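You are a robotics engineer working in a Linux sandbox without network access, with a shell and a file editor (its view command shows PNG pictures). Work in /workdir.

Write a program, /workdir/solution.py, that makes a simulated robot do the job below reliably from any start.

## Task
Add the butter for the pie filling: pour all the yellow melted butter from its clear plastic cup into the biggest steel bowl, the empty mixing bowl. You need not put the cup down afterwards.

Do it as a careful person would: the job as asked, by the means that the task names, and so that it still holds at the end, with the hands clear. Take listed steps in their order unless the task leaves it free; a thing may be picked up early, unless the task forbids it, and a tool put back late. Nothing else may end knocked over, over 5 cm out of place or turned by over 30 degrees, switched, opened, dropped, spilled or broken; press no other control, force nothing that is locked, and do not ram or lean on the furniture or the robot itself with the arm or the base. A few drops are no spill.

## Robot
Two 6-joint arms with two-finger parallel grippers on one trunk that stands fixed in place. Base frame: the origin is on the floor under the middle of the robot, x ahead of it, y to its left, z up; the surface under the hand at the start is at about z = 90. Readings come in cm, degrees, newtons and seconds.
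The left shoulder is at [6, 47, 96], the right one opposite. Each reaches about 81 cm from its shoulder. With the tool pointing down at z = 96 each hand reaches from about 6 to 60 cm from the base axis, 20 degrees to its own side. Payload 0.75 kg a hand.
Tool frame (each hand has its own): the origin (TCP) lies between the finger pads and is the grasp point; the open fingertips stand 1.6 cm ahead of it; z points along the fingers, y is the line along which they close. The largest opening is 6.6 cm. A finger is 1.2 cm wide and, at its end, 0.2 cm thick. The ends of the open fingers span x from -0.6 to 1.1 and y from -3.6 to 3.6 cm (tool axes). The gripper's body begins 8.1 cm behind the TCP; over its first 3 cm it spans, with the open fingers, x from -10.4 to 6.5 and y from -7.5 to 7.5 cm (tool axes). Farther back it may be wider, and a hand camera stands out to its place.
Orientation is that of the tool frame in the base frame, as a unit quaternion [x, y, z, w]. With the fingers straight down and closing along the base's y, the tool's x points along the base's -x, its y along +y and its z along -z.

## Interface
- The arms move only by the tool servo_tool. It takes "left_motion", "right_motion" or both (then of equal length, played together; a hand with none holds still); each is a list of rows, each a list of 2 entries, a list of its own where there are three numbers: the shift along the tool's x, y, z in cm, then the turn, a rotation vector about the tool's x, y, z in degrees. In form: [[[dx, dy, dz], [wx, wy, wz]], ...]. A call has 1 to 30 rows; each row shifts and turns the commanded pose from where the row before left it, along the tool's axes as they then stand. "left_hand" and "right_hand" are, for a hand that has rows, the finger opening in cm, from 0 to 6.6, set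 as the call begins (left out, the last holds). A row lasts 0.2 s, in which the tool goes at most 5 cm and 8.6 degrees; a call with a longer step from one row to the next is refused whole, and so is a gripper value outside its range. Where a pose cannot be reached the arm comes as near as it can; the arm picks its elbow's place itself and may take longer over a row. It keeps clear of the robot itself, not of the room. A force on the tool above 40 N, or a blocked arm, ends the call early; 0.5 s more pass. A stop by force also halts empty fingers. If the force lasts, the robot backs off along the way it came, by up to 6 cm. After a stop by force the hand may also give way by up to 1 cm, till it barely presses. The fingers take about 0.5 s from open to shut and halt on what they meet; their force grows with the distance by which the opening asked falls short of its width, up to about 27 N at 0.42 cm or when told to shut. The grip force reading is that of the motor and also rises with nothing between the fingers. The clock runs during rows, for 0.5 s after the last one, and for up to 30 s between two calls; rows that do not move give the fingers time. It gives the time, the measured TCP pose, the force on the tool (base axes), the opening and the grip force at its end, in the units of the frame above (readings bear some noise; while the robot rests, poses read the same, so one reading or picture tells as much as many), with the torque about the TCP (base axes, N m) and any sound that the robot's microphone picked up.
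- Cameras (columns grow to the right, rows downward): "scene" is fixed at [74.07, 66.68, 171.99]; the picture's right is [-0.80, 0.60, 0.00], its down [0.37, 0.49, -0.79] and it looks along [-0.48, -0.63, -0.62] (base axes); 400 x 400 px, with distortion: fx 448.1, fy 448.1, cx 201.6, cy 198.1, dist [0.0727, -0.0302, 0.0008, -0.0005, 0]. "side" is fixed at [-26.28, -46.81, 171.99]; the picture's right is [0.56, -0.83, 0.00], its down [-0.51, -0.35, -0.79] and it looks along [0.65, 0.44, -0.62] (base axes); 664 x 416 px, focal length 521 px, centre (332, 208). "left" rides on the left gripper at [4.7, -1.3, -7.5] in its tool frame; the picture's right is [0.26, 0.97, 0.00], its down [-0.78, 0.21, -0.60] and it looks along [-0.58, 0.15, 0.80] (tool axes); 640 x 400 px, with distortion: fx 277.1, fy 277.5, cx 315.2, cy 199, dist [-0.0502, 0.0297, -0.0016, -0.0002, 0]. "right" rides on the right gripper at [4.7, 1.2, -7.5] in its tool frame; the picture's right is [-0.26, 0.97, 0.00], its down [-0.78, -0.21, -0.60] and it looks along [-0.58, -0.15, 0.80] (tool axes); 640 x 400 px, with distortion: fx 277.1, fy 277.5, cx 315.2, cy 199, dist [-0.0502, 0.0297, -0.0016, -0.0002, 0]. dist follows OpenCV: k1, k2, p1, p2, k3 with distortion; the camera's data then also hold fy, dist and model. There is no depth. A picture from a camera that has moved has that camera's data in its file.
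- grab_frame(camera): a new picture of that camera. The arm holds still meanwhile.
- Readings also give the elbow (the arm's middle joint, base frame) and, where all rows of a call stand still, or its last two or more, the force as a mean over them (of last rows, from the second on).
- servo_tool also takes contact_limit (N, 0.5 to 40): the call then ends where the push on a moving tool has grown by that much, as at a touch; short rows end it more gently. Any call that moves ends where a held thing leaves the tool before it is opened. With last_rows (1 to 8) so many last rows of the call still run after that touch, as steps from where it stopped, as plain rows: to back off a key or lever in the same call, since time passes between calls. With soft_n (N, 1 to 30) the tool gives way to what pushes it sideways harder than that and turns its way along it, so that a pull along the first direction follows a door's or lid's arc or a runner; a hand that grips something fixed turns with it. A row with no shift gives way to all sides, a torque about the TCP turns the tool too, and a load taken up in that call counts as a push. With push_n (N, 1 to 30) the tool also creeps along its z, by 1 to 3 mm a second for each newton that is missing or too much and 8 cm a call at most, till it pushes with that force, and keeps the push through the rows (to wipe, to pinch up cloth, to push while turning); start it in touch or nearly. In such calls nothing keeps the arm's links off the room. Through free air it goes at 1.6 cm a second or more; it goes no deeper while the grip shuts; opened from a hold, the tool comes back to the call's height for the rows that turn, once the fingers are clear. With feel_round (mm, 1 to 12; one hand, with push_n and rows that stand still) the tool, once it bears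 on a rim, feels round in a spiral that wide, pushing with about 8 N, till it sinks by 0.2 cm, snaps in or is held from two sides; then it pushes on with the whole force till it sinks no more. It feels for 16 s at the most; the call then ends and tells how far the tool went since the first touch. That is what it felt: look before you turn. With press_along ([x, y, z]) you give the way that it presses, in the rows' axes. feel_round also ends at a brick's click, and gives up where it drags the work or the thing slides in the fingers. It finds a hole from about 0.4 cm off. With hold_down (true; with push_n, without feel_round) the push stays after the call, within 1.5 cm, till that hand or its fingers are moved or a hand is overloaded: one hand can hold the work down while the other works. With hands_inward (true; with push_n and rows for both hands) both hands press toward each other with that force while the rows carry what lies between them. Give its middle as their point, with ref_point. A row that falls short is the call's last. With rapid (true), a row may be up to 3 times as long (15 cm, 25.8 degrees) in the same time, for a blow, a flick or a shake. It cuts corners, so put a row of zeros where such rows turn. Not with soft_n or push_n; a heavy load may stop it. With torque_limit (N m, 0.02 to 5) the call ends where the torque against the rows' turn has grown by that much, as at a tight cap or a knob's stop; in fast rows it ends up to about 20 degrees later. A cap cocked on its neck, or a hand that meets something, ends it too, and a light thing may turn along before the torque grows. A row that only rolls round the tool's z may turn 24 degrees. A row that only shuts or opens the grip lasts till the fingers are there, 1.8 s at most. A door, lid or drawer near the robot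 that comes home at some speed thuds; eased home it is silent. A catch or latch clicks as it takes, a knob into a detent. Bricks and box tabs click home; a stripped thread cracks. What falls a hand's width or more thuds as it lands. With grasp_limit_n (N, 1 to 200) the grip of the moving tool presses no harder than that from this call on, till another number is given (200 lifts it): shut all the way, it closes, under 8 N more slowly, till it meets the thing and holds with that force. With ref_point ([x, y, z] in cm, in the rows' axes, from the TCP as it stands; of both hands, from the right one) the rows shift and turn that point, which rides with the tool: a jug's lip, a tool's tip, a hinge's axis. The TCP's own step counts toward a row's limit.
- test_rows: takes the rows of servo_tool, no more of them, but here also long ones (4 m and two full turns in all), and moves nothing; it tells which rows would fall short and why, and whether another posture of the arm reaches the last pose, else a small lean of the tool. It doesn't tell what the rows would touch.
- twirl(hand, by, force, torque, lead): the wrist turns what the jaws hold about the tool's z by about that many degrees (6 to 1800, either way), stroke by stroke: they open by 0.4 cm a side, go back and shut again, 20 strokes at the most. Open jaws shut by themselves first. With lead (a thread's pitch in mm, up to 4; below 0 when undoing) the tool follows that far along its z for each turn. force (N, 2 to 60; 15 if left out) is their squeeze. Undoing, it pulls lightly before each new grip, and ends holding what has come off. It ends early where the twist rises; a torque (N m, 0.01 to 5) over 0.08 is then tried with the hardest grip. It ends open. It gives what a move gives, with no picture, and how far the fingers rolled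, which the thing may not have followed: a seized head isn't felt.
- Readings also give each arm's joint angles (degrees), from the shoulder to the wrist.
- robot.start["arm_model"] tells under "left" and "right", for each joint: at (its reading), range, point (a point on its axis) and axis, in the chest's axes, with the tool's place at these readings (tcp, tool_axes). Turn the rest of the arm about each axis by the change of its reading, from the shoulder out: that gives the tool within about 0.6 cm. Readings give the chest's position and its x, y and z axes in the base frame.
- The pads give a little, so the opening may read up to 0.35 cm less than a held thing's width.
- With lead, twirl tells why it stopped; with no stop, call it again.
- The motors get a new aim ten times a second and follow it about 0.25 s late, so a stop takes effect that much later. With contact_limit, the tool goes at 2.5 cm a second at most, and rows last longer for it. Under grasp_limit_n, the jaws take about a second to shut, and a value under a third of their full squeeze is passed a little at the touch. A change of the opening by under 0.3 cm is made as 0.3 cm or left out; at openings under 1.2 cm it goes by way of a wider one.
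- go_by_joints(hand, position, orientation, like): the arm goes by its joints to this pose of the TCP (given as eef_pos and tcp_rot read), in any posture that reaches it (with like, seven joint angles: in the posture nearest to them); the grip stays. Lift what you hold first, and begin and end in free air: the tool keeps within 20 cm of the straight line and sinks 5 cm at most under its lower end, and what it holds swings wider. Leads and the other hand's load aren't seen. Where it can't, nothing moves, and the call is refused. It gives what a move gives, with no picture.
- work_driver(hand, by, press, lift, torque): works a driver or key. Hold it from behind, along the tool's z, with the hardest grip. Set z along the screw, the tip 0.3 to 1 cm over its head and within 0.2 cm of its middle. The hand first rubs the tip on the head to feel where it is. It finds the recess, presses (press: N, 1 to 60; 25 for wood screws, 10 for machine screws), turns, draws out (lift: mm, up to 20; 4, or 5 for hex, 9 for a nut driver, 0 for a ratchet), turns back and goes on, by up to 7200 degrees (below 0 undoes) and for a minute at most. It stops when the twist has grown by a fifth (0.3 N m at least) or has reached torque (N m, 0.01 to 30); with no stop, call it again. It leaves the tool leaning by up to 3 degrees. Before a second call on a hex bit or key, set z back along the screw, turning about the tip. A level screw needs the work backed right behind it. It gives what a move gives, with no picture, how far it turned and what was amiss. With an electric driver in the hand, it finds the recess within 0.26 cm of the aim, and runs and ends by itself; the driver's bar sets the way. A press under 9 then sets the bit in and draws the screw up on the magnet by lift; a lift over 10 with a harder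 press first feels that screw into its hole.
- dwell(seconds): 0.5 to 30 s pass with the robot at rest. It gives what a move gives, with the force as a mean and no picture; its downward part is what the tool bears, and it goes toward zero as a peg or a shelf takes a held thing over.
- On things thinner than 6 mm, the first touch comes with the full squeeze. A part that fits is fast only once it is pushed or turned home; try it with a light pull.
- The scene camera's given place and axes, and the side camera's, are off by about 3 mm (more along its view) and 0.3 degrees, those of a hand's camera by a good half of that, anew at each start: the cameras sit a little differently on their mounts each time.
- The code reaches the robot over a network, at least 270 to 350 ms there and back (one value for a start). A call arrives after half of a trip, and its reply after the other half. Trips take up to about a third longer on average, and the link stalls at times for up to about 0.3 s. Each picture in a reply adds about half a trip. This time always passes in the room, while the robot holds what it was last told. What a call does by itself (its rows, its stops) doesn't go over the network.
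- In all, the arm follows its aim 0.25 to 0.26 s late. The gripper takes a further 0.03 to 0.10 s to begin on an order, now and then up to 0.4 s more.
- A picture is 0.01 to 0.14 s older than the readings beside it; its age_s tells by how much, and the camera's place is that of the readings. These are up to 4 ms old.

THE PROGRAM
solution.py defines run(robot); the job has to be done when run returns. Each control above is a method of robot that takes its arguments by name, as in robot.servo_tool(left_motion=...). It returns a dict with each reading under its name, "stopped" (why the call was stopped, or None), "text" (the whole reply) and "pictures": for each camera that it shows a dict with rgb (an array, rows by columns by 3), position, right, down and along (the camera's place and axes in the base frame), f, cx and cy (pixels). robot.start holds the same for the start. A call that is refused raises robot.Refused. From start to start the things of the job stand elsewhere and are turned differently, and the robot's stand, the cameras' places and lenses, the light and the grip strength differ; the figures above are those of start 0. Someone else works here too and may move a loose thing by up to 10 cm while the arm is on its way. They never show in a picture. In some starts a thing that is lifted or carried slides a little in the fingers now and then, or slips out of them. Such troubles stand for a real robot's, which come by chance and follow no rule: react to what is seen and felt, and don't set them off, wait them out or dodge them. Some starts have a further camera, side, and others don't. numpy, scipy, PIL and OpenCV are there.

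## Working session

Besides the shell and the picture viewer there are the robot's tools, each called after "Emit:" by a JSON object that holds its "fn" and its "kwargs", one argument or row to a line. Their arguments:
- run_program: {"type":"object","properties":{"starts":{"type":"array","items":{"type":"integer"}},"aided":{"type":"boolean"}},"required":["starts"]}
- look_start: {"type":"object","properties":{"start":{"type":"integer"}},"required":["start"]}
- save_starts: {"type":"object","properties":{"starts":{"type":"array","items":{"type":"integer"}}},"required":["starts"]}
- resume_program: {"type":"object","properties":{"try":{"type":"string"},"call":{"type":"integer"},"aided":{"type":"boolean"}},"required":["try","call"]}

Start 0 reads:
t: 0.0
left_eef_pos: [30.03, 47.0, 115.75]
left_tcp_rot: [0.0, 1.0, 0.001, -0.005]
left_contact_force: [-1.1, -0.7, -0.3]
left_moment: [-0.03, -0.05, -0.01]
left_grip_width: 6.6
left_gripper_force: 0.1
left_joint angles: [0.1, -19.2, 0.0, 90.9, -0.1, 108.9, 0.1]
left_elbow: [1.81, 47.01, 126.28]
right_eef_pos: [30.08, -46.99, 115.81]
right_tcp_rot: [-0.001, 1.0, 0.001, -0.003]
right_contact_force: [0.3, -0.4, -0.5]
right_moment: [-0.01, -0.01, 0.01]
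right_grip_width: 6.6
right_gripper_force: 0.0
right_joint angles: [-0.1, -19.2, 0.0, 90.7, 0.1, 108.9, -0.2]
right_elbow: [1.78, -47.0, 126.3]
chest position: [-0.02, -0.01, 96.0]
chest axes: [[1.0, 0.0, 0.0], [0.0, 1.0, 0.0], [0.0, 0.0, 1.0]]
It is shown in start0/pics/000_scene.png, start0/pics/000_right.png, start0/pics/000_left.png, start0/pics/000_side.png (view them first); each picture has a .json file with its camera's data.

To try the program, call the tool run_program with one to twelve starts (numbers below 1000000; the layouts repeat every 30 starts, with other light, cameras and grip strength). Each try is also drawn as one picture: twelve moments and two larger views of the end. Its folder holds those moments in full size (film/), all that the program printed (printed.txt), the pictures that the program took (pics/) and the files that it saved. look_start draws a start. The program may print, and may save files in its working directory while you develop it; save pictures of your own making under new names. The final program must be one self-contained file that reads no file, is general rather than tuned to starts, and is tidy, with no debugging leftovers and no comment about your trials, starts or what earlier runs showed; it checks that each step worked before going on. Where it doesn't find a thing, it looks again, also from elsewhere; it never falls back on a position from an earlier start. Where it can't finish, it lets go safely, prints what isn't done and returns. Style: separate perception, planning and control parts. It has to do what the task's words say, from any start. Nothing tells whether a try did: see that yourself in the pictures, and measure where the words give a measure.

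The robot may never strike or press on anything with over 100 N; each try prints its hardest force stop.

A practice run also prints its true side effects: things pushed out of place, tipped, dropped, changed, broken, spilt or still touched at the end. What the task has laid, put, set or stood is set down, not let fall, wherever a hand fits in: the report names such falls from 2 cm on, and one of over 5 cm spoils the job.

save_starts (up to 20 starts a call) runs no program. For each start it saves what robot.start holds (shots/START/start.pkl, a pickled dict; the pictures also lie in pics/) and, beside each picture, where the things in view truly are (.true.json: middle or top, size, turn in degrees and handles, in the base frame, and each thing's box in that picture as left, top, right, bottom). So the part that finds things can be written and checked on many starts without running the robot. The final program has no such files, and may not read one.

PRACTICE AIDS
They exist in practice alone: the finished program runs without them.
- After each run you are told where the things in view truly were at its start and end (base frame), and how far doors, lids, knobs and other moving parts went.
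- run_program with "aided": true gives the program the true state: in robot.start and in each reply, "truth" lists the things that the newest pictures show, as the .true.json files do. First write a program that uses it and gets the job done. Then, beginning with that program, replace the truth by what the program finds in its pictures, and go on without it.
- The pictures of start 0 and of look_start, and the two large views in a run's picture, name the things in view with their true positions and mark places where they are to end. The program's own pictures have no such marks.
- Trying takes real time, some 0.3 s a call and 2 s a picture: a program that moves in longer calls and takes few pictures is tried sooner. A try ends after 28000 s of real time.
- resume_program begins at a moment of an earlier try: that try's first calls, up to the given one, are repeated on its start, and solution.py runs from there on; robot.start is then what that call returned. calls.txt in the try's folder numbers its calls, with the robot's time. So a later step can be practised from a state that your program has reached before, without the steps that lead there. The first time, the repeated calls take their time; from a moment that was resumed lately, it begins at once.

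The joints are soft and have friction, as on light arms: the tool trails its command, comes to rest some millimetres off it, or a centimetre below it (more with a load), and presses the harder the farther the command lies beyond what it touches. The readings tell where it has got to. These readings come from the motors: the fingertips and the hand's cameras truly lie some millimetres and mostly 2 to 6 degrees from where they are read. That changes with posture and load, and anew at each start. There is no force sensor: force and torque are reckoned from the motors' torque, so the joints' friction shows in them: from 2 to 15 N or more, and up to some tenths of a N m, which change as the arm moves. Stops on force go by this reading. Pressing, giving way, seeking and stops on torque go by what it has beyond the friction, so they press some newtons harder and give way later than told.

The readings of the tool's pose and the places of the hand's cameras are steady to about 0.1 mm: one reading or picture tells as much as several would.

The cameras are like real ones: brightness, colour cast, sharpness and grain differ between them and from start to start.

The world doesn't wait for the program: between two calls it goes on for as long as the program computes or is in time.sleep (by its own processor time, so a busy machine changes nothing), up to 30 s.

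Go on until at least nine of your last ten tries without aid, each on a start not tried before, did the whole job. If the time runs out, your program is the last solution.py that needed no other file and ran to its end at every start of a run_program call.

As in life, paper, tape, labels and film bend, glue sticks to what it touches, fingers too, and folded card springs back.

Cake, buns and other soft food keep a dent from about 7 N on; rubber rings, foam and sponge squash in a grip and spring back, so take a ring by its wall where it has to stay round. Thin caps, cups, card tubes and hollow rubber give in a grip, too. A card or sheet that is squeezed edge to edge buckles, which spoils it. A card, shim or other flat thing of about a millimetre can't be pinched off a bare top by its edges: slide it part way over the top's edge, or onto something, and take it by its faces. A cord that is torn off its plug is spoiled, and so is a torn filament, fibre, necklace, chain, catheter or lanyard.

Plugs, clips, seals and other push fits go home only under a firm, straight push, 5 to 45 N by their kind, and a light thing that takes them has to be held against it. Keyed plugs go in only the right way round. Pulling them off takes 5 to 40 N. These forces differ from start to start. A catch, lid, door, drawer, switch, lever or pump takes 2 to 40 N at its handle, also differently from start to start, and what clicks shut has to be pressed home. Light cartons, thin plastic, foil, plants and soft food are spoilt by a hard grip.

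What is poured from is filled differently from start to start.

```bash
cd /workdir; ls -laR . | head -50; for f in start0/pics/*.json; do echo $f; cat $f; echo; done; nproc; python3 -V; pip list 2>/dev/null | head -50
```

```text
.:
total 16
drwxr-xr-x  4 agent agent 4096 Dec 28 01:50 .
drwxr-xr-x 22 root  root  4096 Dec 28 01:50 ..
drwxr-xr-x  2 agent agent 4096 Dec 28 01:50 pics
drwxr-xr-x  3 agent agent 4096 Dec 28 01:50 start0

./pics:
total 8
drwxr-xr-x 2 agent agent 4096 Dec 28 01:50 .
drwxr-xr-x 4 agent agent 4096 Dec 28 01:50 ..

./start0:
total 12
drwxr-xr-x 3 agent agent 4096 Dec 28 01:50 .
drwxr-xr-x 4 agent agent 4096 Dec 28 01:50 ..
drwxr-xr-x 2 agent agent 4096 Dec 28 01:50 pics

./start0/pics:
total 1304
drwxr-xr-x 2 agent agent   4096 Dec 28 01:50 .
drwxr-xr-x 3 agent agent   4096 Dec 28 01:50 ..
-rw-r--r-- 1 agent agent    276 Jan  1  1970 000_left.json
-rw-r--r-- 1 agent agent 313667 Jan  1  1970 000_left.png
-rw-r--r-- 1 agent agent    276 Jan  1  1970 000_right.json
-rw-r--r-- 1 agent agent 348047 Jan  1  1970 000_right.png
-rw-r--r-- 1 agent agent    272 Jan  1  1970 000_scene.json
-rw-r--r-- 1 agent agent 223041 Jan  1  1970 000_scene.png
-rw-r--r-- 1 agent agent    197 Jan  1  1970 000_side.json
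-rw-r--r-- 1 agent agent 419867 Jan  1  1970 000_side.png
start0/pics/000_left.json
{"position": [25.44, 45.73, 123.35], "right": [-0.2579, 0.9662, 0.0031], "down": [0.7808, 0.2065, 0.5897], "along": [0.5691, 0.1545, -0.8076], "f": 277.1, "cx": 315.2, "cy": 199.0, "fy": 277.5, "dist": [-0.0502, 0.0297, -0.0016, -0.0002, 0], "model": "radial", "age_s": 0.036}
start0/pics/000_right.json
{"position": [25.5, -45.81, 123.38], "right": [0.2535, 0.9673, -0.0002], "down": [0.7797, -0.2042, 0.592], "along": [0.5726, -0.1502, -0.806], "f": 277.1, "cx": 315.2, "cy": 199.0, "fy": 277.5, "dist": [-0.0502, 0.0297, -0.0016, -0.0002, 0], "model": "radial", "age_s": 0.023}
start0/pics/000_scene.json
{"position": [74.07, 66.68, 171.99], "right": [-0.7962, 0.605, 0.0], "down": [0.3736, 0.4916, -0.7866], "along": [-0.476, -0.6263, -0.6174], "f": 448.1, "cx": 201.6, "cy": 198.1, "fy": 448.1, "dist": [0.0727, -0.0302, 0.0008, -0.0005, 0], "model": "radial", "age_s": 0.02}
start0/pics/000_side.json
{"position": [-26.28, -46.81, 171.99], "right": [0.5636, -0.8261, 0.0], "down": [-0.5087, -0.3471, -0.7879], "along": [0.6508, 0.444, -0.6158], "f": 520.7, "cx": 332.0, "cy": 208.0, "age_s": 0.029}
2
Python 3.13.15
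```

View /workdir/start0/pics/000_scene.png

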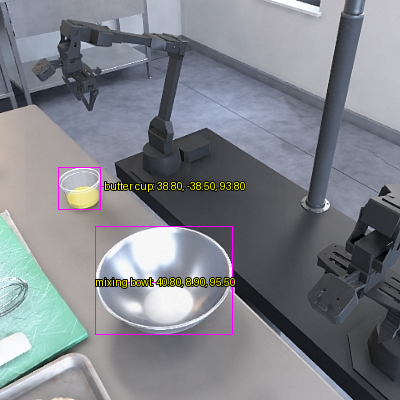

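View /workdir/start0/pics/000_right.png

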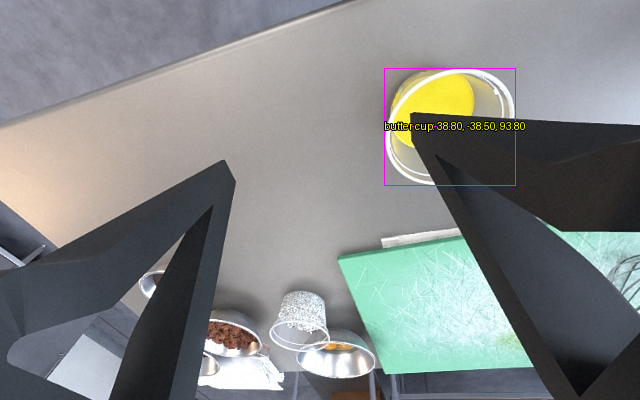

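View /workdir/start0/pics/000_left.png

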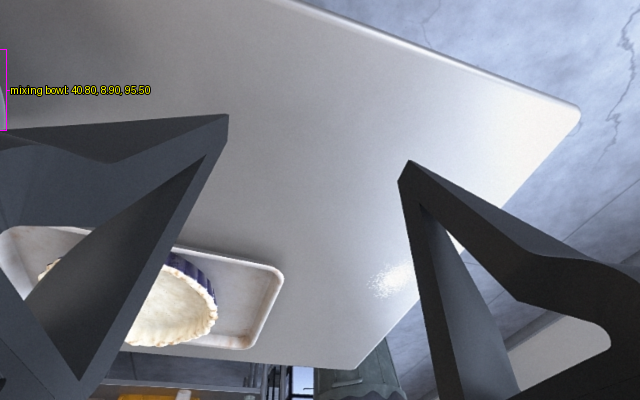

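View /workdir/start0/pics/000_side.png

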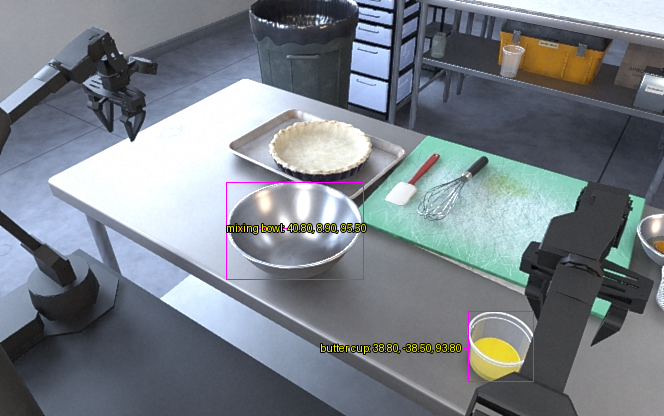

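Emit:
{"fn": "save_starts", "kwargs": {
  "starts": [0,1,2,3,4,5,6,7,8,9,10,11,12,13,14,15,16,17,18,19]
}}

```text
shots/0: start.pkl, pics/000_scene.true.json, pics/000_right.true.json, pics/000_left.true.json, pics/000_side.true.json
shots/1: start.pkl, pics/000_scene.true.json, pics/000_right.true.json, pics/000_left.true.json, pics/000_side.true.json
shots/2: start.pkl, pics/000_scene.true.json, pics/000_right.true.json, pics/000_left.true.json, pics/000_side.true.json
shots/3: start.pkl, pics/000_scene.true.json, pics/000_right.true.json, pics/000_left.true.json, pics/000_side.true.json
shots/4: start.pkl, pics/000_scene.true.json, pics/000_right.true.json, pics/000_left.true.json, pics/000_side.true.json
shots/5: start.pkl, pics/000_scene.true.json, pics/000_right.true.json, pics/000_left.true.json, pics/000_side.true.json
shots/6: start.pkl, pics/000_scene.true.json, pics/000_right.true.json, pics/000_left.true.json, pics/000_side.true.json
shots/7: start.pkl, pics/000_scene.true.json, pics/000_right.true.json, pics/000_left.true.json, pics/000_side.true.json
shots/8: start.pkl, pics/000_scene.true.json, pics/000_right.true.json, pics/000_left.true.json, pics/000_side.true.json
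shots/9: start.pkl, pics/000_scene.true.json, pics/000_right.true.json, pics/000_left.true.json, pics/000_side.true.json
shots/10: start.pkl, pics/000_scene.true.json, pics/000_right.true.json, pics/000_left.true.json, pics/000_side.true.json
shots/11: start.pkl, pics/000_scene.true.json, pics/000_right.true.json, pics/000_left.true.json, pics/000_side.true.json
shots/12: start.pkl, pics/000_scene.true.json, pics/000_right.true.json, pics/000_left.true.json, pics/000_side.true.json
shots/13: start.pkl, pics/000_scene.true.json, pics/000_right.true.json, pics/000_left.true.json, pics/000_side.true.json
shots/14: start.pkl, pics/000_scene.true.json, pics/000_right.true.json, pics/000_left.true.json, pics/000_side.true.json
shots/15: start.pkl, pics/000_scene.true.json, pics/000_right.true.json, pics/000_left.true.json, pics/000_side.true.json
shots/16: start.pkl, pics/000_scene.true.json, pics/000_right.true.json, pics/000_left.true.json, pics/000_side.true.json
shots/17: start.pkl, pics/000_scene.true.json, pics/000_right.true.json, pics/000_left.true.json, pics/000_side.true.json
shots/18: start.pkl, pics/000_scene.true.json, pics/000_right.true.json, pics/000_left.true.json, pics/000_side.true.json
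shots/19: start.pkl, pics/000_scene.true.json, pics/000_right.true.json, pics/000_left.true.json, pics/000_side.true.json
```

```bash
cd /workdir; ls shots/0 shots/0/pics; cat shots/0/pics/*.true.json; python3 -c "
import pickle,pprint
d=pickle.load(open('shots/0/start.pkl','rb'))
for k,v in d.items():
    if k=='pictures':
        for c,p in v.items(): print(c,{a:(b if a!='rgb' else b.shape) for a,b in p.items()})
    else: print(k); pprint.pprint(v,width=200)
import cv2,scipy,numpy; print(cv2.__version__,scipy.__version__,numpy.__version__)
"; python3 -c "import matplotlib" ; python3 -c "import mujoco"; python3 -c "import torch"; python3 -c "import sklearn"
```

```text
shots/0:
pics
start.pkl

shots/0/pics:
000_left.json
000_left.png
000_left.true.json
000_right.json
000_right.png
000_right.true.json
000_scene.json
000_scene.png
000_scene.true.json
000_side.json
000_side.png
000_side.true.json
{"time_s": 0.0, "things": [{"name": "butter cup", "centre": [38.8, -38.5, 93.8], "size": [11.0, 10.7, 7.6], "yaw": -102.0, "tilt": 0, "foot_top_z": [90.0, 97.6]}, {"name": "mixing bowl", "centre": [40.8, 8.9, 95.5], "size": [28.1, 28.1, 10.9], "yaw": 179.0, "tilt": 0, "foot_top_z": [90.0, 100.9], "box": [-20, 49, 6, 130]}]}{"time_s": 0.0, "things": [{"name": "butter cup", "centre": [38.8, -38.5, 93.8], "size": [11.0, 10.7, 7.6], "yaw": -102.0, "tilt": 0, "foot_top_z": [90.0, 97.6], "box": [384, 68, 515, 185]}, {"name": "mixing bowl", "centre": [40.8, 8.9, 95.5], "size": [28.1, 28.1, 10.9], "yaw": 179.0, "tilt": 0, "foot_top_z": [90.0, 100.9]}]}{"time_s": 0.0, "things": [{"name": "butter cup", "centre": [38.8, -38.5, 93.8], "size": [11.0, 10.7, 7.6], "yaw": -102.0, "tilt": 0, "foot_top_z": [90.0, 97.6], "box": [58, 167, 100, 209]}, {"name": "mixing bowl", "centre": [40.8, 8.9, 95.5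], "size": [28.1, 28.1, 10.9], "yaw": 179.0, "tilt": 0, "foot_top_z": [90.0, 100.9], "box": [95, 226, 232, 334]}]}{"time_s": 0.0, "things": [{"name": "butter cup", "centre": [38.8, -38.5, 93.8], "size": [11.0, 10.7, 7.6], "yaw": -102.0, "tilt": 0, "foot_top_z": [90.0, 97.6], "box": [468, 311, 533, 381]}, {"name": "mixing bowl", "centre": [40.8, 8.9, 95.5], "size": [28.1, 28.1, 10.9], "yaw": 179.0, "tilt": 0, "foot_top_z": [90.0, 100.9], "box": [226, 182, 363, 279]}]}stopped
None
text
('t: 0.0\n'
 'left_eef_pos: [30.03, 47.0, 115.75]\n'
 'left_tcp_rot: [0.0, 1.0, 0.001, -0.005]\n'
 'left_contact_force: [-1.1, -0.7, -0.3]\n'
 'left_moment: [-0.03, -0.05, -0.01]\n'
 'left_grip_width: 6.6\n'
 'left_gripper_force: 0.1\n'
 'left_joint angles: [0.1, -19.2, 0.0, 90.9, -0.1, 108.9, 0.1]\n'
 'left_elbow: [1.81, 47.01, 126.28]\n'
 'right_eef_pos: [30.08, -46.99, 115.81]\n'
 'right_tcp_rot: [-0.001, 1.0, 0.001, -0.003]\n'
 'right_contact_force: [0.3, -0.4, -0.5]\n'
 'right_moment: [-0.01, -0.01, 0.01]\n'
 'right_grip_width: 6.6\n'
 'right_gripper_force: 0.0\n'
 'right_joint angles: [-0.1, -19.2, 0.0, 90.7, 0.1, 108.9, -0.2]\n'
 'right_elbow: [1.78, -47.0, 126.3]\n'
 'chest position: [-0.02, -0.01, 96.0]\n'
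 'chest axes: [[1.0, 0.0, 0.0], [0.0, 1.0, 0.0], [0.0, 0.0, 1.0]]')
t
0.0
left_eef_pos
[30.03, 47.0, 115.75]
left_tcp_rot
[0.0, 1.0, 0.001, -0.005]
left_contact_force
[-1.1, -0.7, -0.3]
left_moment
[-0.03, -0.05, -0.01]
left_grip_width
6.6
left_gripper_force
0.1
left_joint angles
[0.1, -19.2, 0.0, 90.9, -0.1, 108.9, 0.1]
left_elbow
[1.81, 47.01, 126.28]
right_eef_pos
[30.08, -46.99, 115.81]
right_tcp_rot
[-0.001, 1.0, 0.001, -0.003]
right_contact_force
[0.3, -0.4, -0.5]
right_moment
[-0.01, -0.01, 0.01]
right_grip_width
6.6
right_gripper_force
0.0
right_joint angles
[-0.1, -19.2, 0.0, 90.7, 0.1, 108.9, -0.2]
right_elbow
[1.78, -47.0, 126.3]
chest position
[-0.02, -0.01, 96.0]
chest axes
[[1.0, 0.0, 0.0], [0.0, 1.0, 0.0], [0.0, 0.0, 1.0]]
scene {'position': array([ 74.07,  66.68, 171.99]), 'right': array([-0.7962,  0.605 ,  0.    ]), 'down': array([ 0.3736,  0.4916, -0.7866]), 'along': array([-0.476 , -0.6263, -0.6174]), 'f': 448.1, 'cx': 201.6, 'cy': 198.1, 'fy': 448.1, 'dist': array([ 0.0727, -0.0302,  0.0008, -0.0005,  0.    ]), 'model': 'radial', 'age_s': 0.02, 'rgb': (400, 400, 3)}
right {'position': array([ 25.5 , -45.81, 123.38]), 'right': array([ 2.535e-01,  9.673e-01, -2.000e-04]), 'down': array([ 0.7797, -0.2042,  0.592 ]), 'along': array([ 0.5726, -0.1502, -0.806 ]), 'f': 277.1, 'cx': 315.2, 'cy': 199.0, 'fy': 277.5, 'dist': array([-0.0502,  0.0297, -0.0016, -0.0002,  0.    ]), 'model': 'radial', 'age_s': 0.023, 'rgb': (400, 640, 3)}
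left {'position': array([ 25.44,  45.73, 123.35]), 'right': array([-0.2579,  0.9662,  0.0031]), 'down': array([0.7808, 0.2065, 0.5897]), 'along': array([ 0.5691,  0.1545, -0.8076]), 'f': 277.1, 'cx': 315.2, 'cy': 199.0, 'fy': 277.5, 'dist': array([-0.0502,  0.0297, -0.0016, -0.0002,  0.    ]), 'model': 'radial', 'age_s': 0.036, 'rgb': (400, 640, 3)}
side {'position': array([-26.28, -46.81, 171.99]), 'right': array([ 0.5636, -0.8261,  0.    ]), 'down': array([-0.5087, -0.3471, -0.7879]), 'along': array([ 0.6508,  0.444 , -0.6158]), 'f': 520.7, 'cx': 332.0, 'cy': 208.0, 'age_s': 0.029, 'rgb': (416, 664, 3)}
arm_model
{'left': {'at': [0.09, -19.2, 0.0, 90.88, -0.08, 108.95, 0.07],
          'axis': [[0.0, 0.0, -1.0], [0.0016, 1.0, 0.0], [0.0, 0.0, 0.0], [0.0016, 1.0, 0.0], [-0.9493, 0.0015, -0.3144], [0.0012, 1.0, 0.0013], [0.0109, -0.0013, 0.9999]],
          'point': [[6.0, 47.0, -4.81], [6.0, 47.0, 0.0], [6.0, 47.0, 0.0], [1.76, 47.01, 30.29], [20.74, 46.98, 36.58], [30.24, 46.96, 39.72], [30.12, 46.97, 29.25]],
          'range': [[-175.0, 175.0], [-104.0, 70.0], [0.0, 0.0], [2.0, 178.0], [-175.0, 175.0], [-105.0, 126.0], [-175.0, 175.0]],
          'slides': [False, False, False, False, False, False, False],
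          'tcp': [30.03, 46.99, 19.75],
          'tool_axes': [[-0.9999, -0.0008, 0.0101], [-0.0008, 1.0, 0.0013], [-0.0101, 0.0013, -0.9999]]},
 'right': {'at': [-0.13, -19.17, 0.0, 90.71, 0.12, 108.9, -0.19],
           'axis': [[0.0, 0.0, 1.0], [0.0022, 1.0, 0.0], [0.0, 0.0, 0.0], [0.0022, 1.0, 0.0], [0.9485, -0.0021, 0.3167], [0.0016, 1.0, 0.002], [-0.0077, 0.002, -1.0]],
           'point': [[6.0, -47.0, -4.8], [6.0, -47.0, 0.0], [6.0, -47.0, 0.0], [1.77, -46.99, 30.29], [20.74, -47.03, 36.63], [30.23, -47.05, 39.79], [30.15, -47.03, 29.32]],
           'range': [[-175.0, 175.0], [-104.0, 70.0], [0.0, 0.0], [2.0, 178.0], [-175.0, 175.0], [-105.0, 126.0], [-175.0, 175.0]],
           'slides': [False, False, False, False, False, False, False],
           'tcp': [30.08, -47.01, 19.82],
           'tool_axes': [[-1.0, -0.001, 0.0069], [-0.001, 1.0, 0.002], [-0.0069, 0.002, -1.0]]}}
4.12.0 1.16.1 2.3.5Traceback (most recent call last):
  File "<string>", line 1, in <module>
    import matplotlib
ModuleNotFoundError: No module named 'matplotlib'
Traceback (most recent call last):
  File "<string>", line 1, in <module>
    import torch
ModuleNotFoundError: No module named 'torch'
Traceback (most recent call last):
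  File "<string>", line 1, in <module>
    import sklearn
ModuleNotFoundError: No module named 'sklearn'
```

```bash
cd /workdir; cat > summ.py <<'E'
import pickle,json,glob,sys,numpy as np,cv2,os
for s in sorted(int(x) for x in os.listdir('shots')):
    d=pickle.load(open(f'shots/{s}/start.pkl','rb'))
    th={}
    for f in glob.glob(f'shots/{s}/pics/*.true.json'):
        for t in json.load(open(f))['things']:
            th.setdefault(t['name'],t)
    print(s,list(d['pictures']),d['left_eef_pos'],d['right_eef_pos'],d['pictures']['scene']['position'],d['pictures']['scene']['f'],d['pictures']['scene']['rgb'].shape,d['pictures']['right']['f'],d['pictures']['right']['rgb'].shape)
    for n,t in th.items(): print('    ',n,t['centre'],t['size'],t['yaw'],t['foot_top_z'])
E
python3 summ.py
python3 - <<'E'
import pickle,numpy as np,cv2
for cam,w,h,n in (('scene',400,400,5),('side',498,312,4),('right',480,300,4)):
    ims=[]
    for s in range(20):
        d=pickle.load(open(f'/workdir/shots/{s}/start.pkl','rb'))
        im=cv2.resize(d['pictures'][cam]['rgb'],(w,h)) if cam in d['pictures'] else np.zeros((h,w,3),np.uint8)
        im=im[:,:,::-1].copy(); cv2.putText(im,str(s),(5,20),0,0.7,(0,0,255),2); ims.append(im)
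    cv2.imwrite(f'/workdir/pics/all_{cam}.png',np.vstack([np.hstack(ims[i:i+n]) for i in range(0,20,n)]))
E
```

```text
0 ['scene', 'right', 'left', 'side'] [30.03, 47.0, 115.75] [30.08, -46.99, 115.81] [ 74.07  66.68 171.99] 448.1 (400, 400, 3) 277.1 (400, 640, 3)
     butter cup [38.8, -38.5, 93.8] [11.0, 10.7, 7.6] -102.0 [90.0, 97.6]
     mixing bowl [40.8, 8.9, 95.5] [28.1, 28.1, 10.9] 179.0 [90.0, 100.9]
1 ['scene', 'right', 'left', 'side'] [30.04, 47.02, 115.72] [30.04, -47.01, 115.87] [ 99.3   19.25 179.51] 319.9 (400, 400, 3) 277.1 (400, 640, 3)
     butter cup [39.9, -29.6, 93.8] [11.0, 10.7, 7.6] 175.0 [90.0, 97.6]
     mixing bowl [38.1, 4.9, 95.5] [28.1, 28.1, 10.9] 76.0 [90.0, 100.9]
2 ['scene', 'right', 'left', 'side'] [30.04, 46.99, 115.82] [30.07, -46.97, 115.85] [ 60.3  -68.75 171.87] 455.3 (400, 400, 3) 277.1 (400, 640, 3)
     butter cup [40.6, -17.0, 93.8] [11.0, 10.7, 7.6] 65.0 [90.0, 97.6]
     mixing bowl [38.0, 8.8, 95.5] [28.1, 28.1, 10.9] 4.0 [90.0, 100.9]
3 ['scene', 'right', 'left', 'side'] [30.05, 47.01, 115.78] [30.07, -46.94, 115.82] [ 79.69  40.97 185.54] 374.5 (400, 400, 3) 277.1 (400, 640, 3)
     butter cup [42.3, -25.1, 93.8] [11.0, 10.7, 7.6] 164.0 [90.0, 97.6]
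     mixing bowl [39.4, 1.4, 95.5] [28.1, 28.1, 10.9] -177.0 [90.0, 100.9]
4 ['scene', 'right', 'left', 'side'] [30.02, 47.01, 115.85] [30.07, -46.96, 115.85] [-11.56  64.15 166.63] 417.6 (400, 400, 3) 277.1 (400, 640, 3)
     butter cup [33.1, -18.4, 93.8] [11.0, 10.7, 7.6] 162.0 [90.0, 97.6]
     mixing bowl [38.9, 6.6, 95.5] [28.1, 28.1, 10.9] 100.0 [90.0, 100.9]
5 ['scene', 'right', 'left', 'side'] [30.05, 47.03, 115.8] [30.07, -46.97, 115.81] [ 85.77 -51.57 181.89] 367.4 (400, 400, 3) 277.1 (400, 640, 3)
     butter cup [48.6, -38.6, 93.8] [11.0, 10.7, 7.6] -86.0 [90.0, 97.6]
     mixing bowl [40.4, 5.3, 95.5] [28.1, 28.1, 10.9] 174.0 [90.0, 100.9]
6 ['scene', 'right', 'left', 'side'] [30.02, 46.96, 115.8] [30.05, -46.91, 115.84] [ 97.24  87.94 184.63] 529.2 (400, 400, 3) 277.1 (400, 640, 3)
     butter cup [39.0, -34.2, 93.8] [11.0, 10.7, 7.6] 121.0 [90.0, 97.6]
     mixing bowl [39.9, 8.3, 95.5] [28.1, 28.1, 10.9] 177.0 [90.0, 100.9]
7 ['scene', 'right', 'left', 'side'] [30.05, 46.94, 115.82] [30.04, -47.07, 115.83] [ 97.67  -6.69 185.18] 315.6 (400, 400, 3) 277.1 (400, 640, 3)
     butter cup [36.6, -25.6, 93.8] [11.0, 10.7, 7.6] 32.0 [90.0, 97.6]
     mixing bowl [43.1, 6.5, 95.5] [28.1, 28.1, 10.9] 101.0 [90.0, 100.9]
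8 ['scene', 'right', 'left', 'side'] [30.01, 46.99, 115.81] [30.02, -47.03, 115.82] [105.85 -25.22 181.66] 346.6 (400, 400, 3) 277.1 (400, 640, 3)
     butter cup [48.4, -37.5, 93.8] [11.0, 10.7, 7.6] 43.0 [90.0, 97.6]
     mixing bowl [41.8, 8.8, 95.5] [28.1, 28.1, 10.9] -97.0 [90.0, 100.9]
9 ['scene', 'right', 'left', 'side'] [30.04, 46.96, 115.82] [30.06, -46.98, 115.78] [ 91.51 -19.36 186.94] 319.6 (400, 400, 3) 277.1 (400, 640, 3)
     butter cup [37.6, -31.9, 93.8] [11.0, 10.7, 7.6] -106.0 [90.0, 97.6]
     mixing bowl [40.2, 7.0, 95.5] [28.1, 28.1, 10.9] 95.0 [90.0, 100.9]
10 ['scene', 'right', 'left', 'side'] [30.06, 47.01, 115.82] [30.05, -47.02, 115.8] [102.53  42.39 169.82] 331.3 (400, 400, 3) 277.1 (400, 640, 3)
     butter cup [50.1, -26.9, 93.8] [11.0, 10.7, 7.6] 134.0 [90.0, 97.6]
     mixing bowl [43.1, 8.2, 95.5] [28.1, 28.1, 10.9] -12.0 [90.0, 100.9]
11 ['scene', 'right', 'left', 'side'] [30.03, 46.94, 115.76] [30.07, -47.06, 115.86] [112.96  30.45 170.08] 334.8 (400, 400, 3) 277.1 (400, 640, 3)
     butter cup [46.5, -31.6, 93.8] [11.0, 10.7, 7.6] 47.0 [90.0, 97.6]
     mixing bowl [47.3, 2.6, 95.5] [28.1, 28.1, 10.9] 87.0 [90.0, 100.9]
12 ['scene', 'right', 'left', 'side'] [30.02, 46.99, 115.8] [30.05, -47.05, 115.82] [104.07   4.77 183.55] 327.2 (400, 400, 3) 277.1 (400, 640, 3)
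     butter cup [44.0, -27.3, 93.8] [11.0, 10.7, 7.6] 31.0 [90.0, 97.6]
     mixing bowl [44.0, 0.5, 95.5] [28.1, 28.1, 10.9] 174.0 [90.0, 100.9]
13 ['scene', 'right', 'left', 'side'] [30.03, 47.06, 115.79] [30.04, -46.97, 115.82] [123.95   5.17 208.35] 431.5 (400, 400, 3) 277.1 (400, 640, 3)
     butter cup [45.2, -22.1, 93.8] [11.0, 10.7, 7.6] 111.0 [90.0, 97.6]
     mixing bowl [38.8, 4.4, 95.5] [28.1, 28.1, 10.9] -163.0 [90.0, 100.9]
14 ['scene', 'right', 'left', 'side'] [29.99, 47.05, 115.82] [30.07, -46.96, 115.8] [ 92.73 -58.79 162.48] 396.2 (400, 400, 3) 277.1 (400, 640, 3)
     butter cup [34.9, -37.2, 93.8] [11.0, 10.7, 7.6] 46.0 [90.0, 97.6]
     mixing bowl [38.9, 6.2, 95.5] [28.1, 28.1, 10.9] -112.0 [90.0, 100.9]
15 ['scene', 'right', 'left', 'side'] [30.03, 47.01, 115.84] [30.06, -47.01, 115.84] [ 24.53 -53.4  191.68] 519.9 (400, 400, 3) 277.1 (400, 640, 3)
     butter cup [51.1, -24.2, 93.8] [11.0, 10.7, 7.6] -163.0 [90.0, 97.6]
     mixing bowl [48.0, 0.0, 95.5] [28.1, 28.1, 10.9] -90.0 [90.0, 100.9]
16 ['scene', 'right', 'left', 'side'] [30.01, 46.98, 115.8] [30.03, -47.03, 115.82] [ 94.92 -17.5  184.71] 317.7 (400, 400, 3) 277.1 (400, 640, 3)
     butter cup [45.6, -31.8, 93.8] [11.0, 10.7, 7.6] -170.0 [90.0, 97.6]
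     mixing bowl [38.8, -1.1, 95.5] [28.1, 28.1, 10.9] -6.0 [90.0, 100.9]
17 ['scene', 'right', 'left', 'side'] [30.04, 47.04, 115.82] [30.04, -47.03, 115.84] [ 26.33  56.03 189.29] 529.2 (400, 400, 3) 277.1 (400, 640, 3)
     butter cup [38.8, -30.8, 93.8] [11.0, 10.7, 7.6] -109.0 [90.0, 97.6]
     mixing bowl [40.4, -0.6, 95.5] [28.1, 28.1, 10.9] -94.0 [90.0, 100.9]
18 ['scene', 'right', 'left', 'side'] [30.08, 47.04, 115.76] [30.04, -47.02, 115.78] [ 94.02 -82.38 195.64] 529.2 (400, 400, 3) 277.1 (400, 640, 3)
     butter cup [46.9, -27.6, 93.8] [11.0, 10.7, 7.6] 161.0 [90.0, 97.6]
     mixing bowl [41.4, 4.7, 95.5] [28.1, 28.1, 10.9] 87.0 [90.0, 100.9]
19 ['scene', 'right', 'left', 'side'] [30.0, 47.0, 115.83] [30.07, -47.02, 115.84] [ 95.62  -3.53 187.97] 316.9 (400, 400, 3) 277.1 (400, 640, 3)
     butter cup [45.1, -29.1, 93.8] [11.0, 10.7, 7.6] 98.0 [90.0, 97.6]
     mixing bowl [40.8, 11.2, 95.5] [28.1, 28.1, 10.9] 80.0 [90.0, 100.9]
```

View /workdir/pics/all_scene.png

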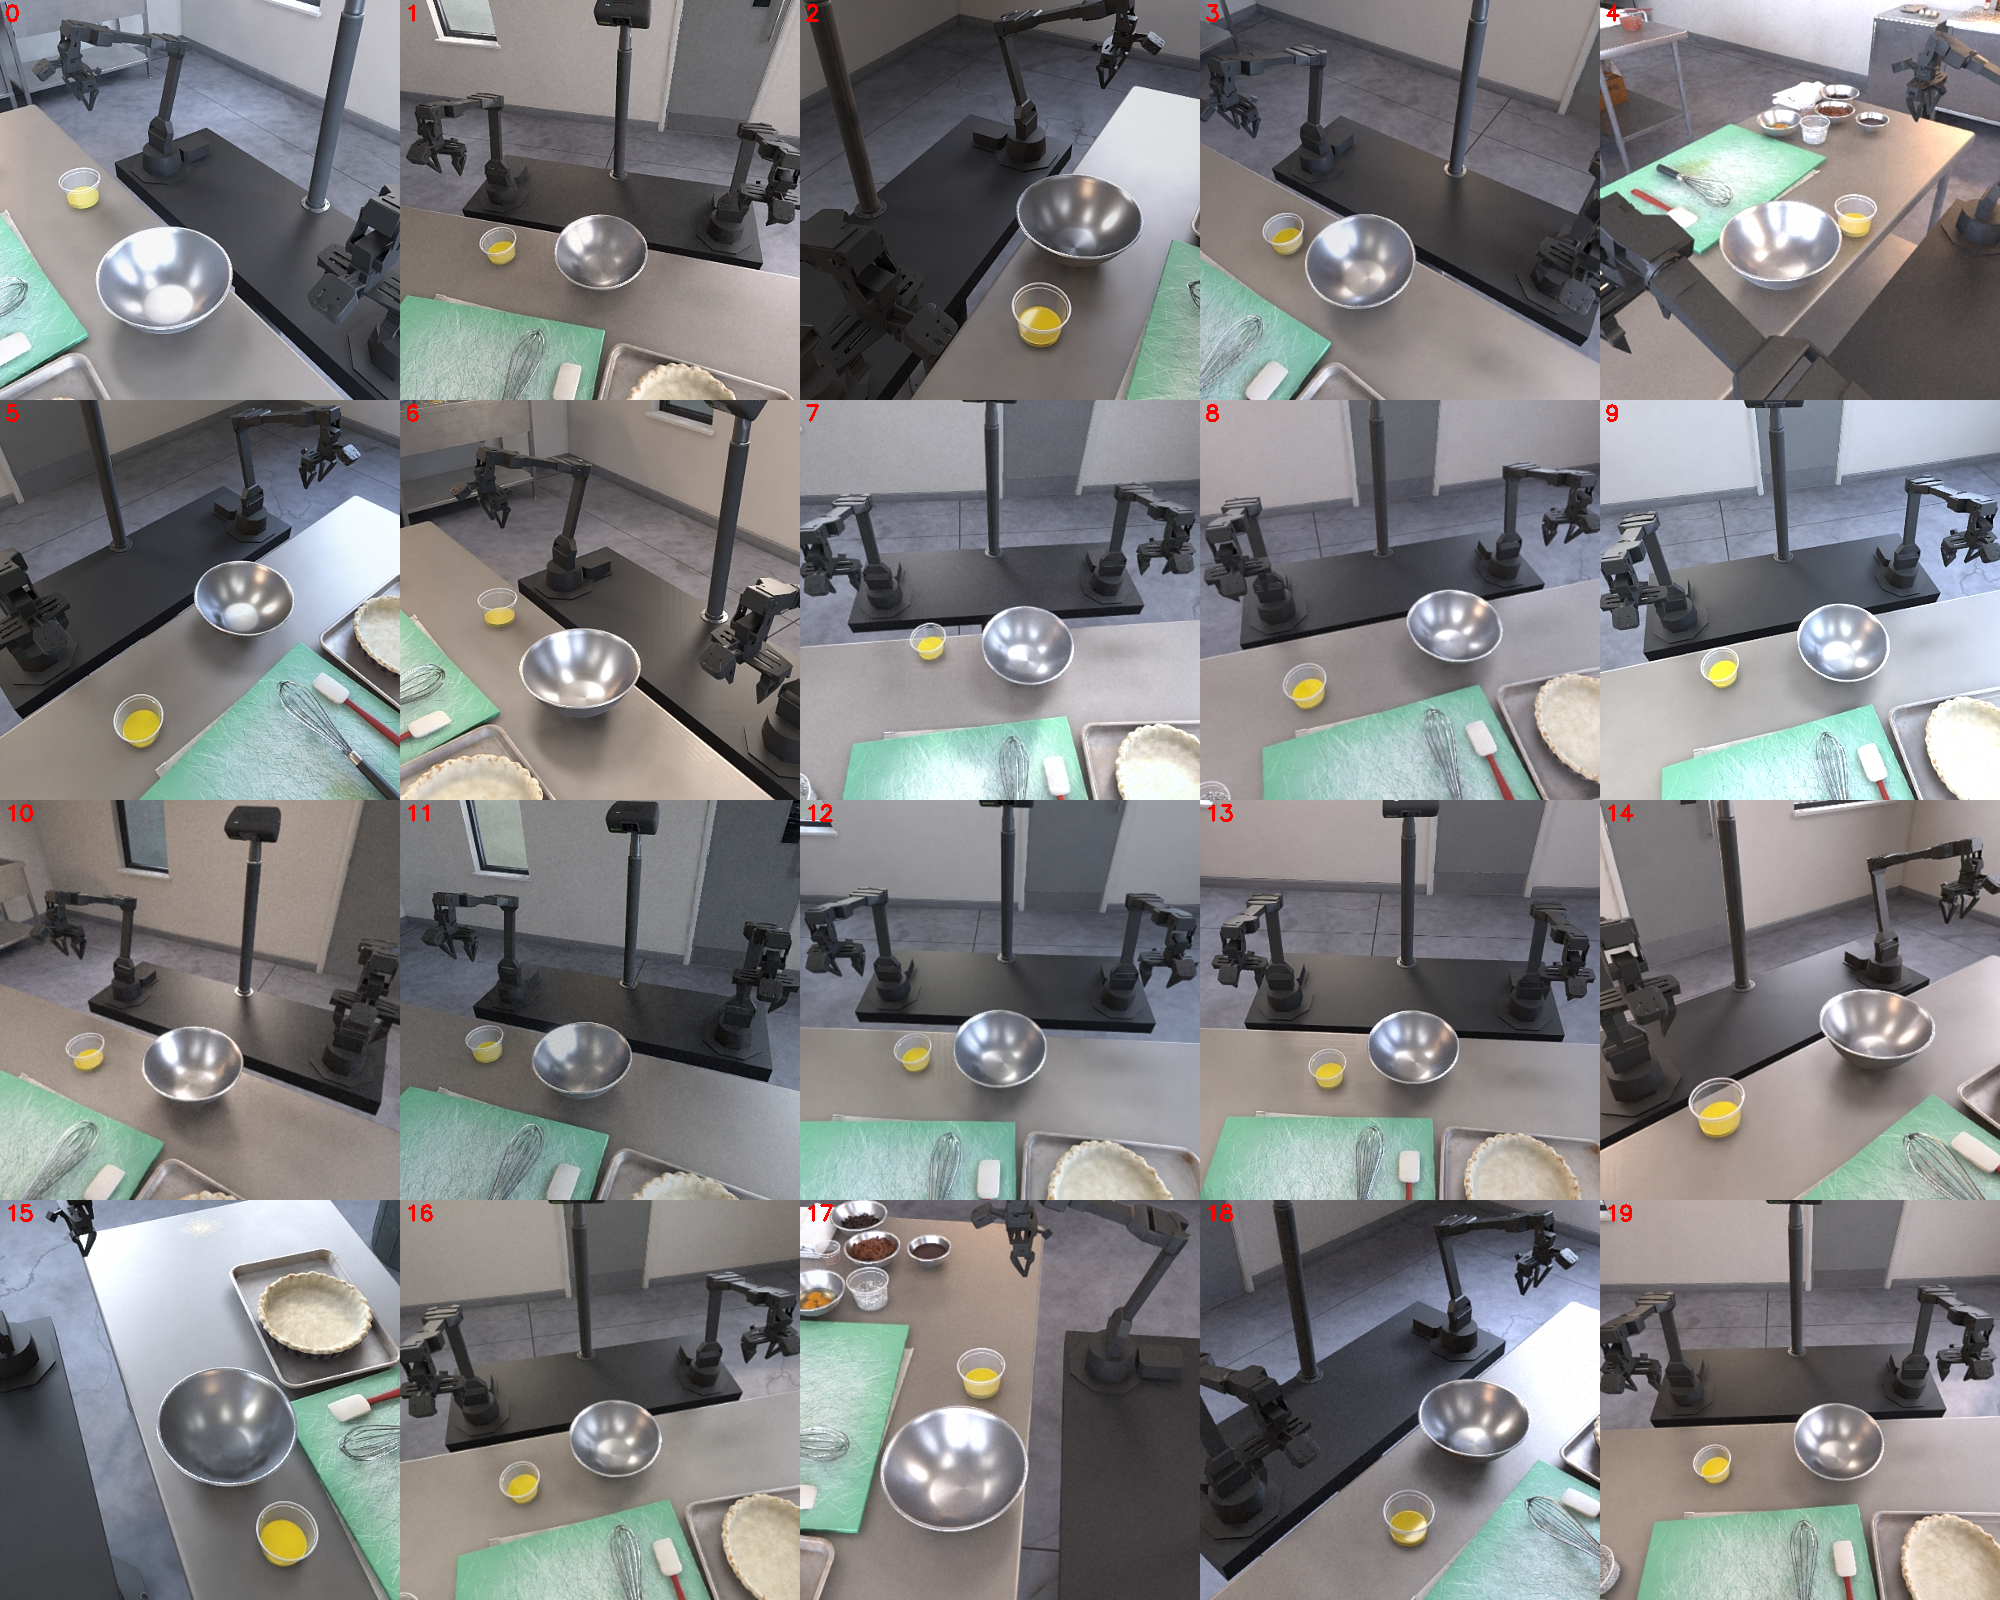

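View /workdir/pics/all_right.png

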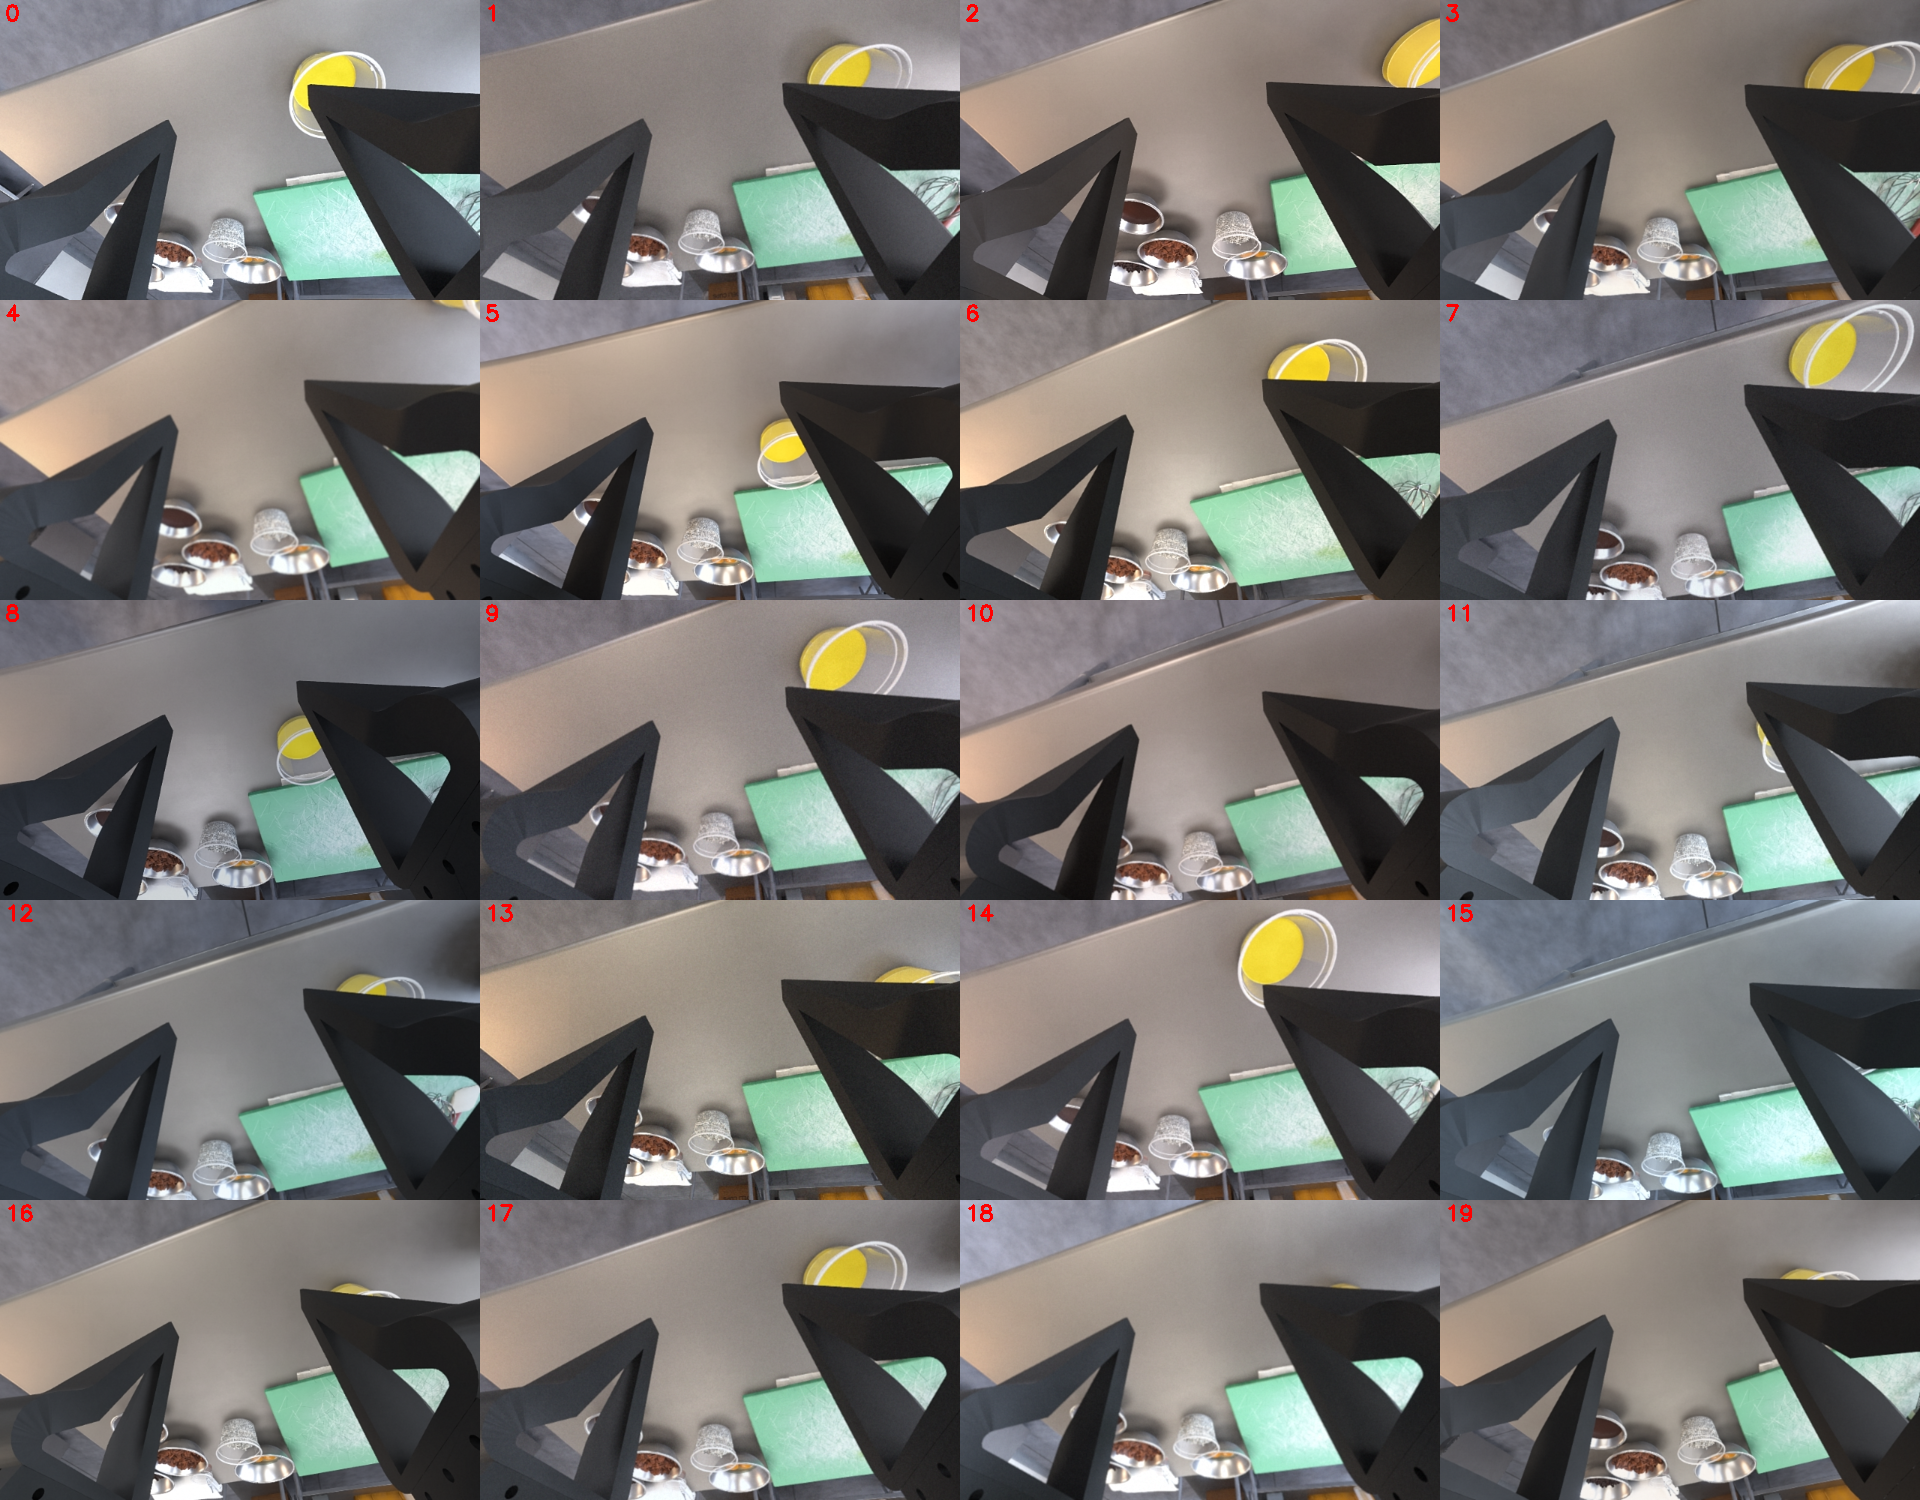

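```bash
cd /workdir; python3 - <<'E'
import pickle,numpy as np,cv2,json
for cam in ('scene','side'):
  ims=[]
  for s in range(20):
    d=pickle.load(open(f'/workdir/shots/{s}/start.pkl','rb'))
    t=[t for t in json.load(open(f'shots/{s}/pics/000_{cam}.true.json'))['things'] if t['name']=='butter cup']
    im=d['pictures'][cam]['rgb'][:,:,::-1]
    if not t or 'box' not in t[0]:
        ims.append(np.zeros((360,360,3),np.uint8)); continue
    b=t[0]['box']; c=((b[0]+b[2])/2,(b[1]+b[3])/2); r=int(max(b[2]-b[0],b[3]-b[1])*0.65)
    im=cv2.resize(cv2.getRectSubPix(im,(2*r,2*r),c),(360,360),interpolation=cv2.INTER_CUBIC)
    cv2.putText(im,str(s),(5,20),0,0.7,(0,0,255),2); ims.append(im)
  cv2.imwrite(f'/workdir/pics/cup_{cam}.png',np.vstack([np.hstack(ims[i:i+5]) for i in range(0,20,5)]))
E
```

```text
(no output)
```

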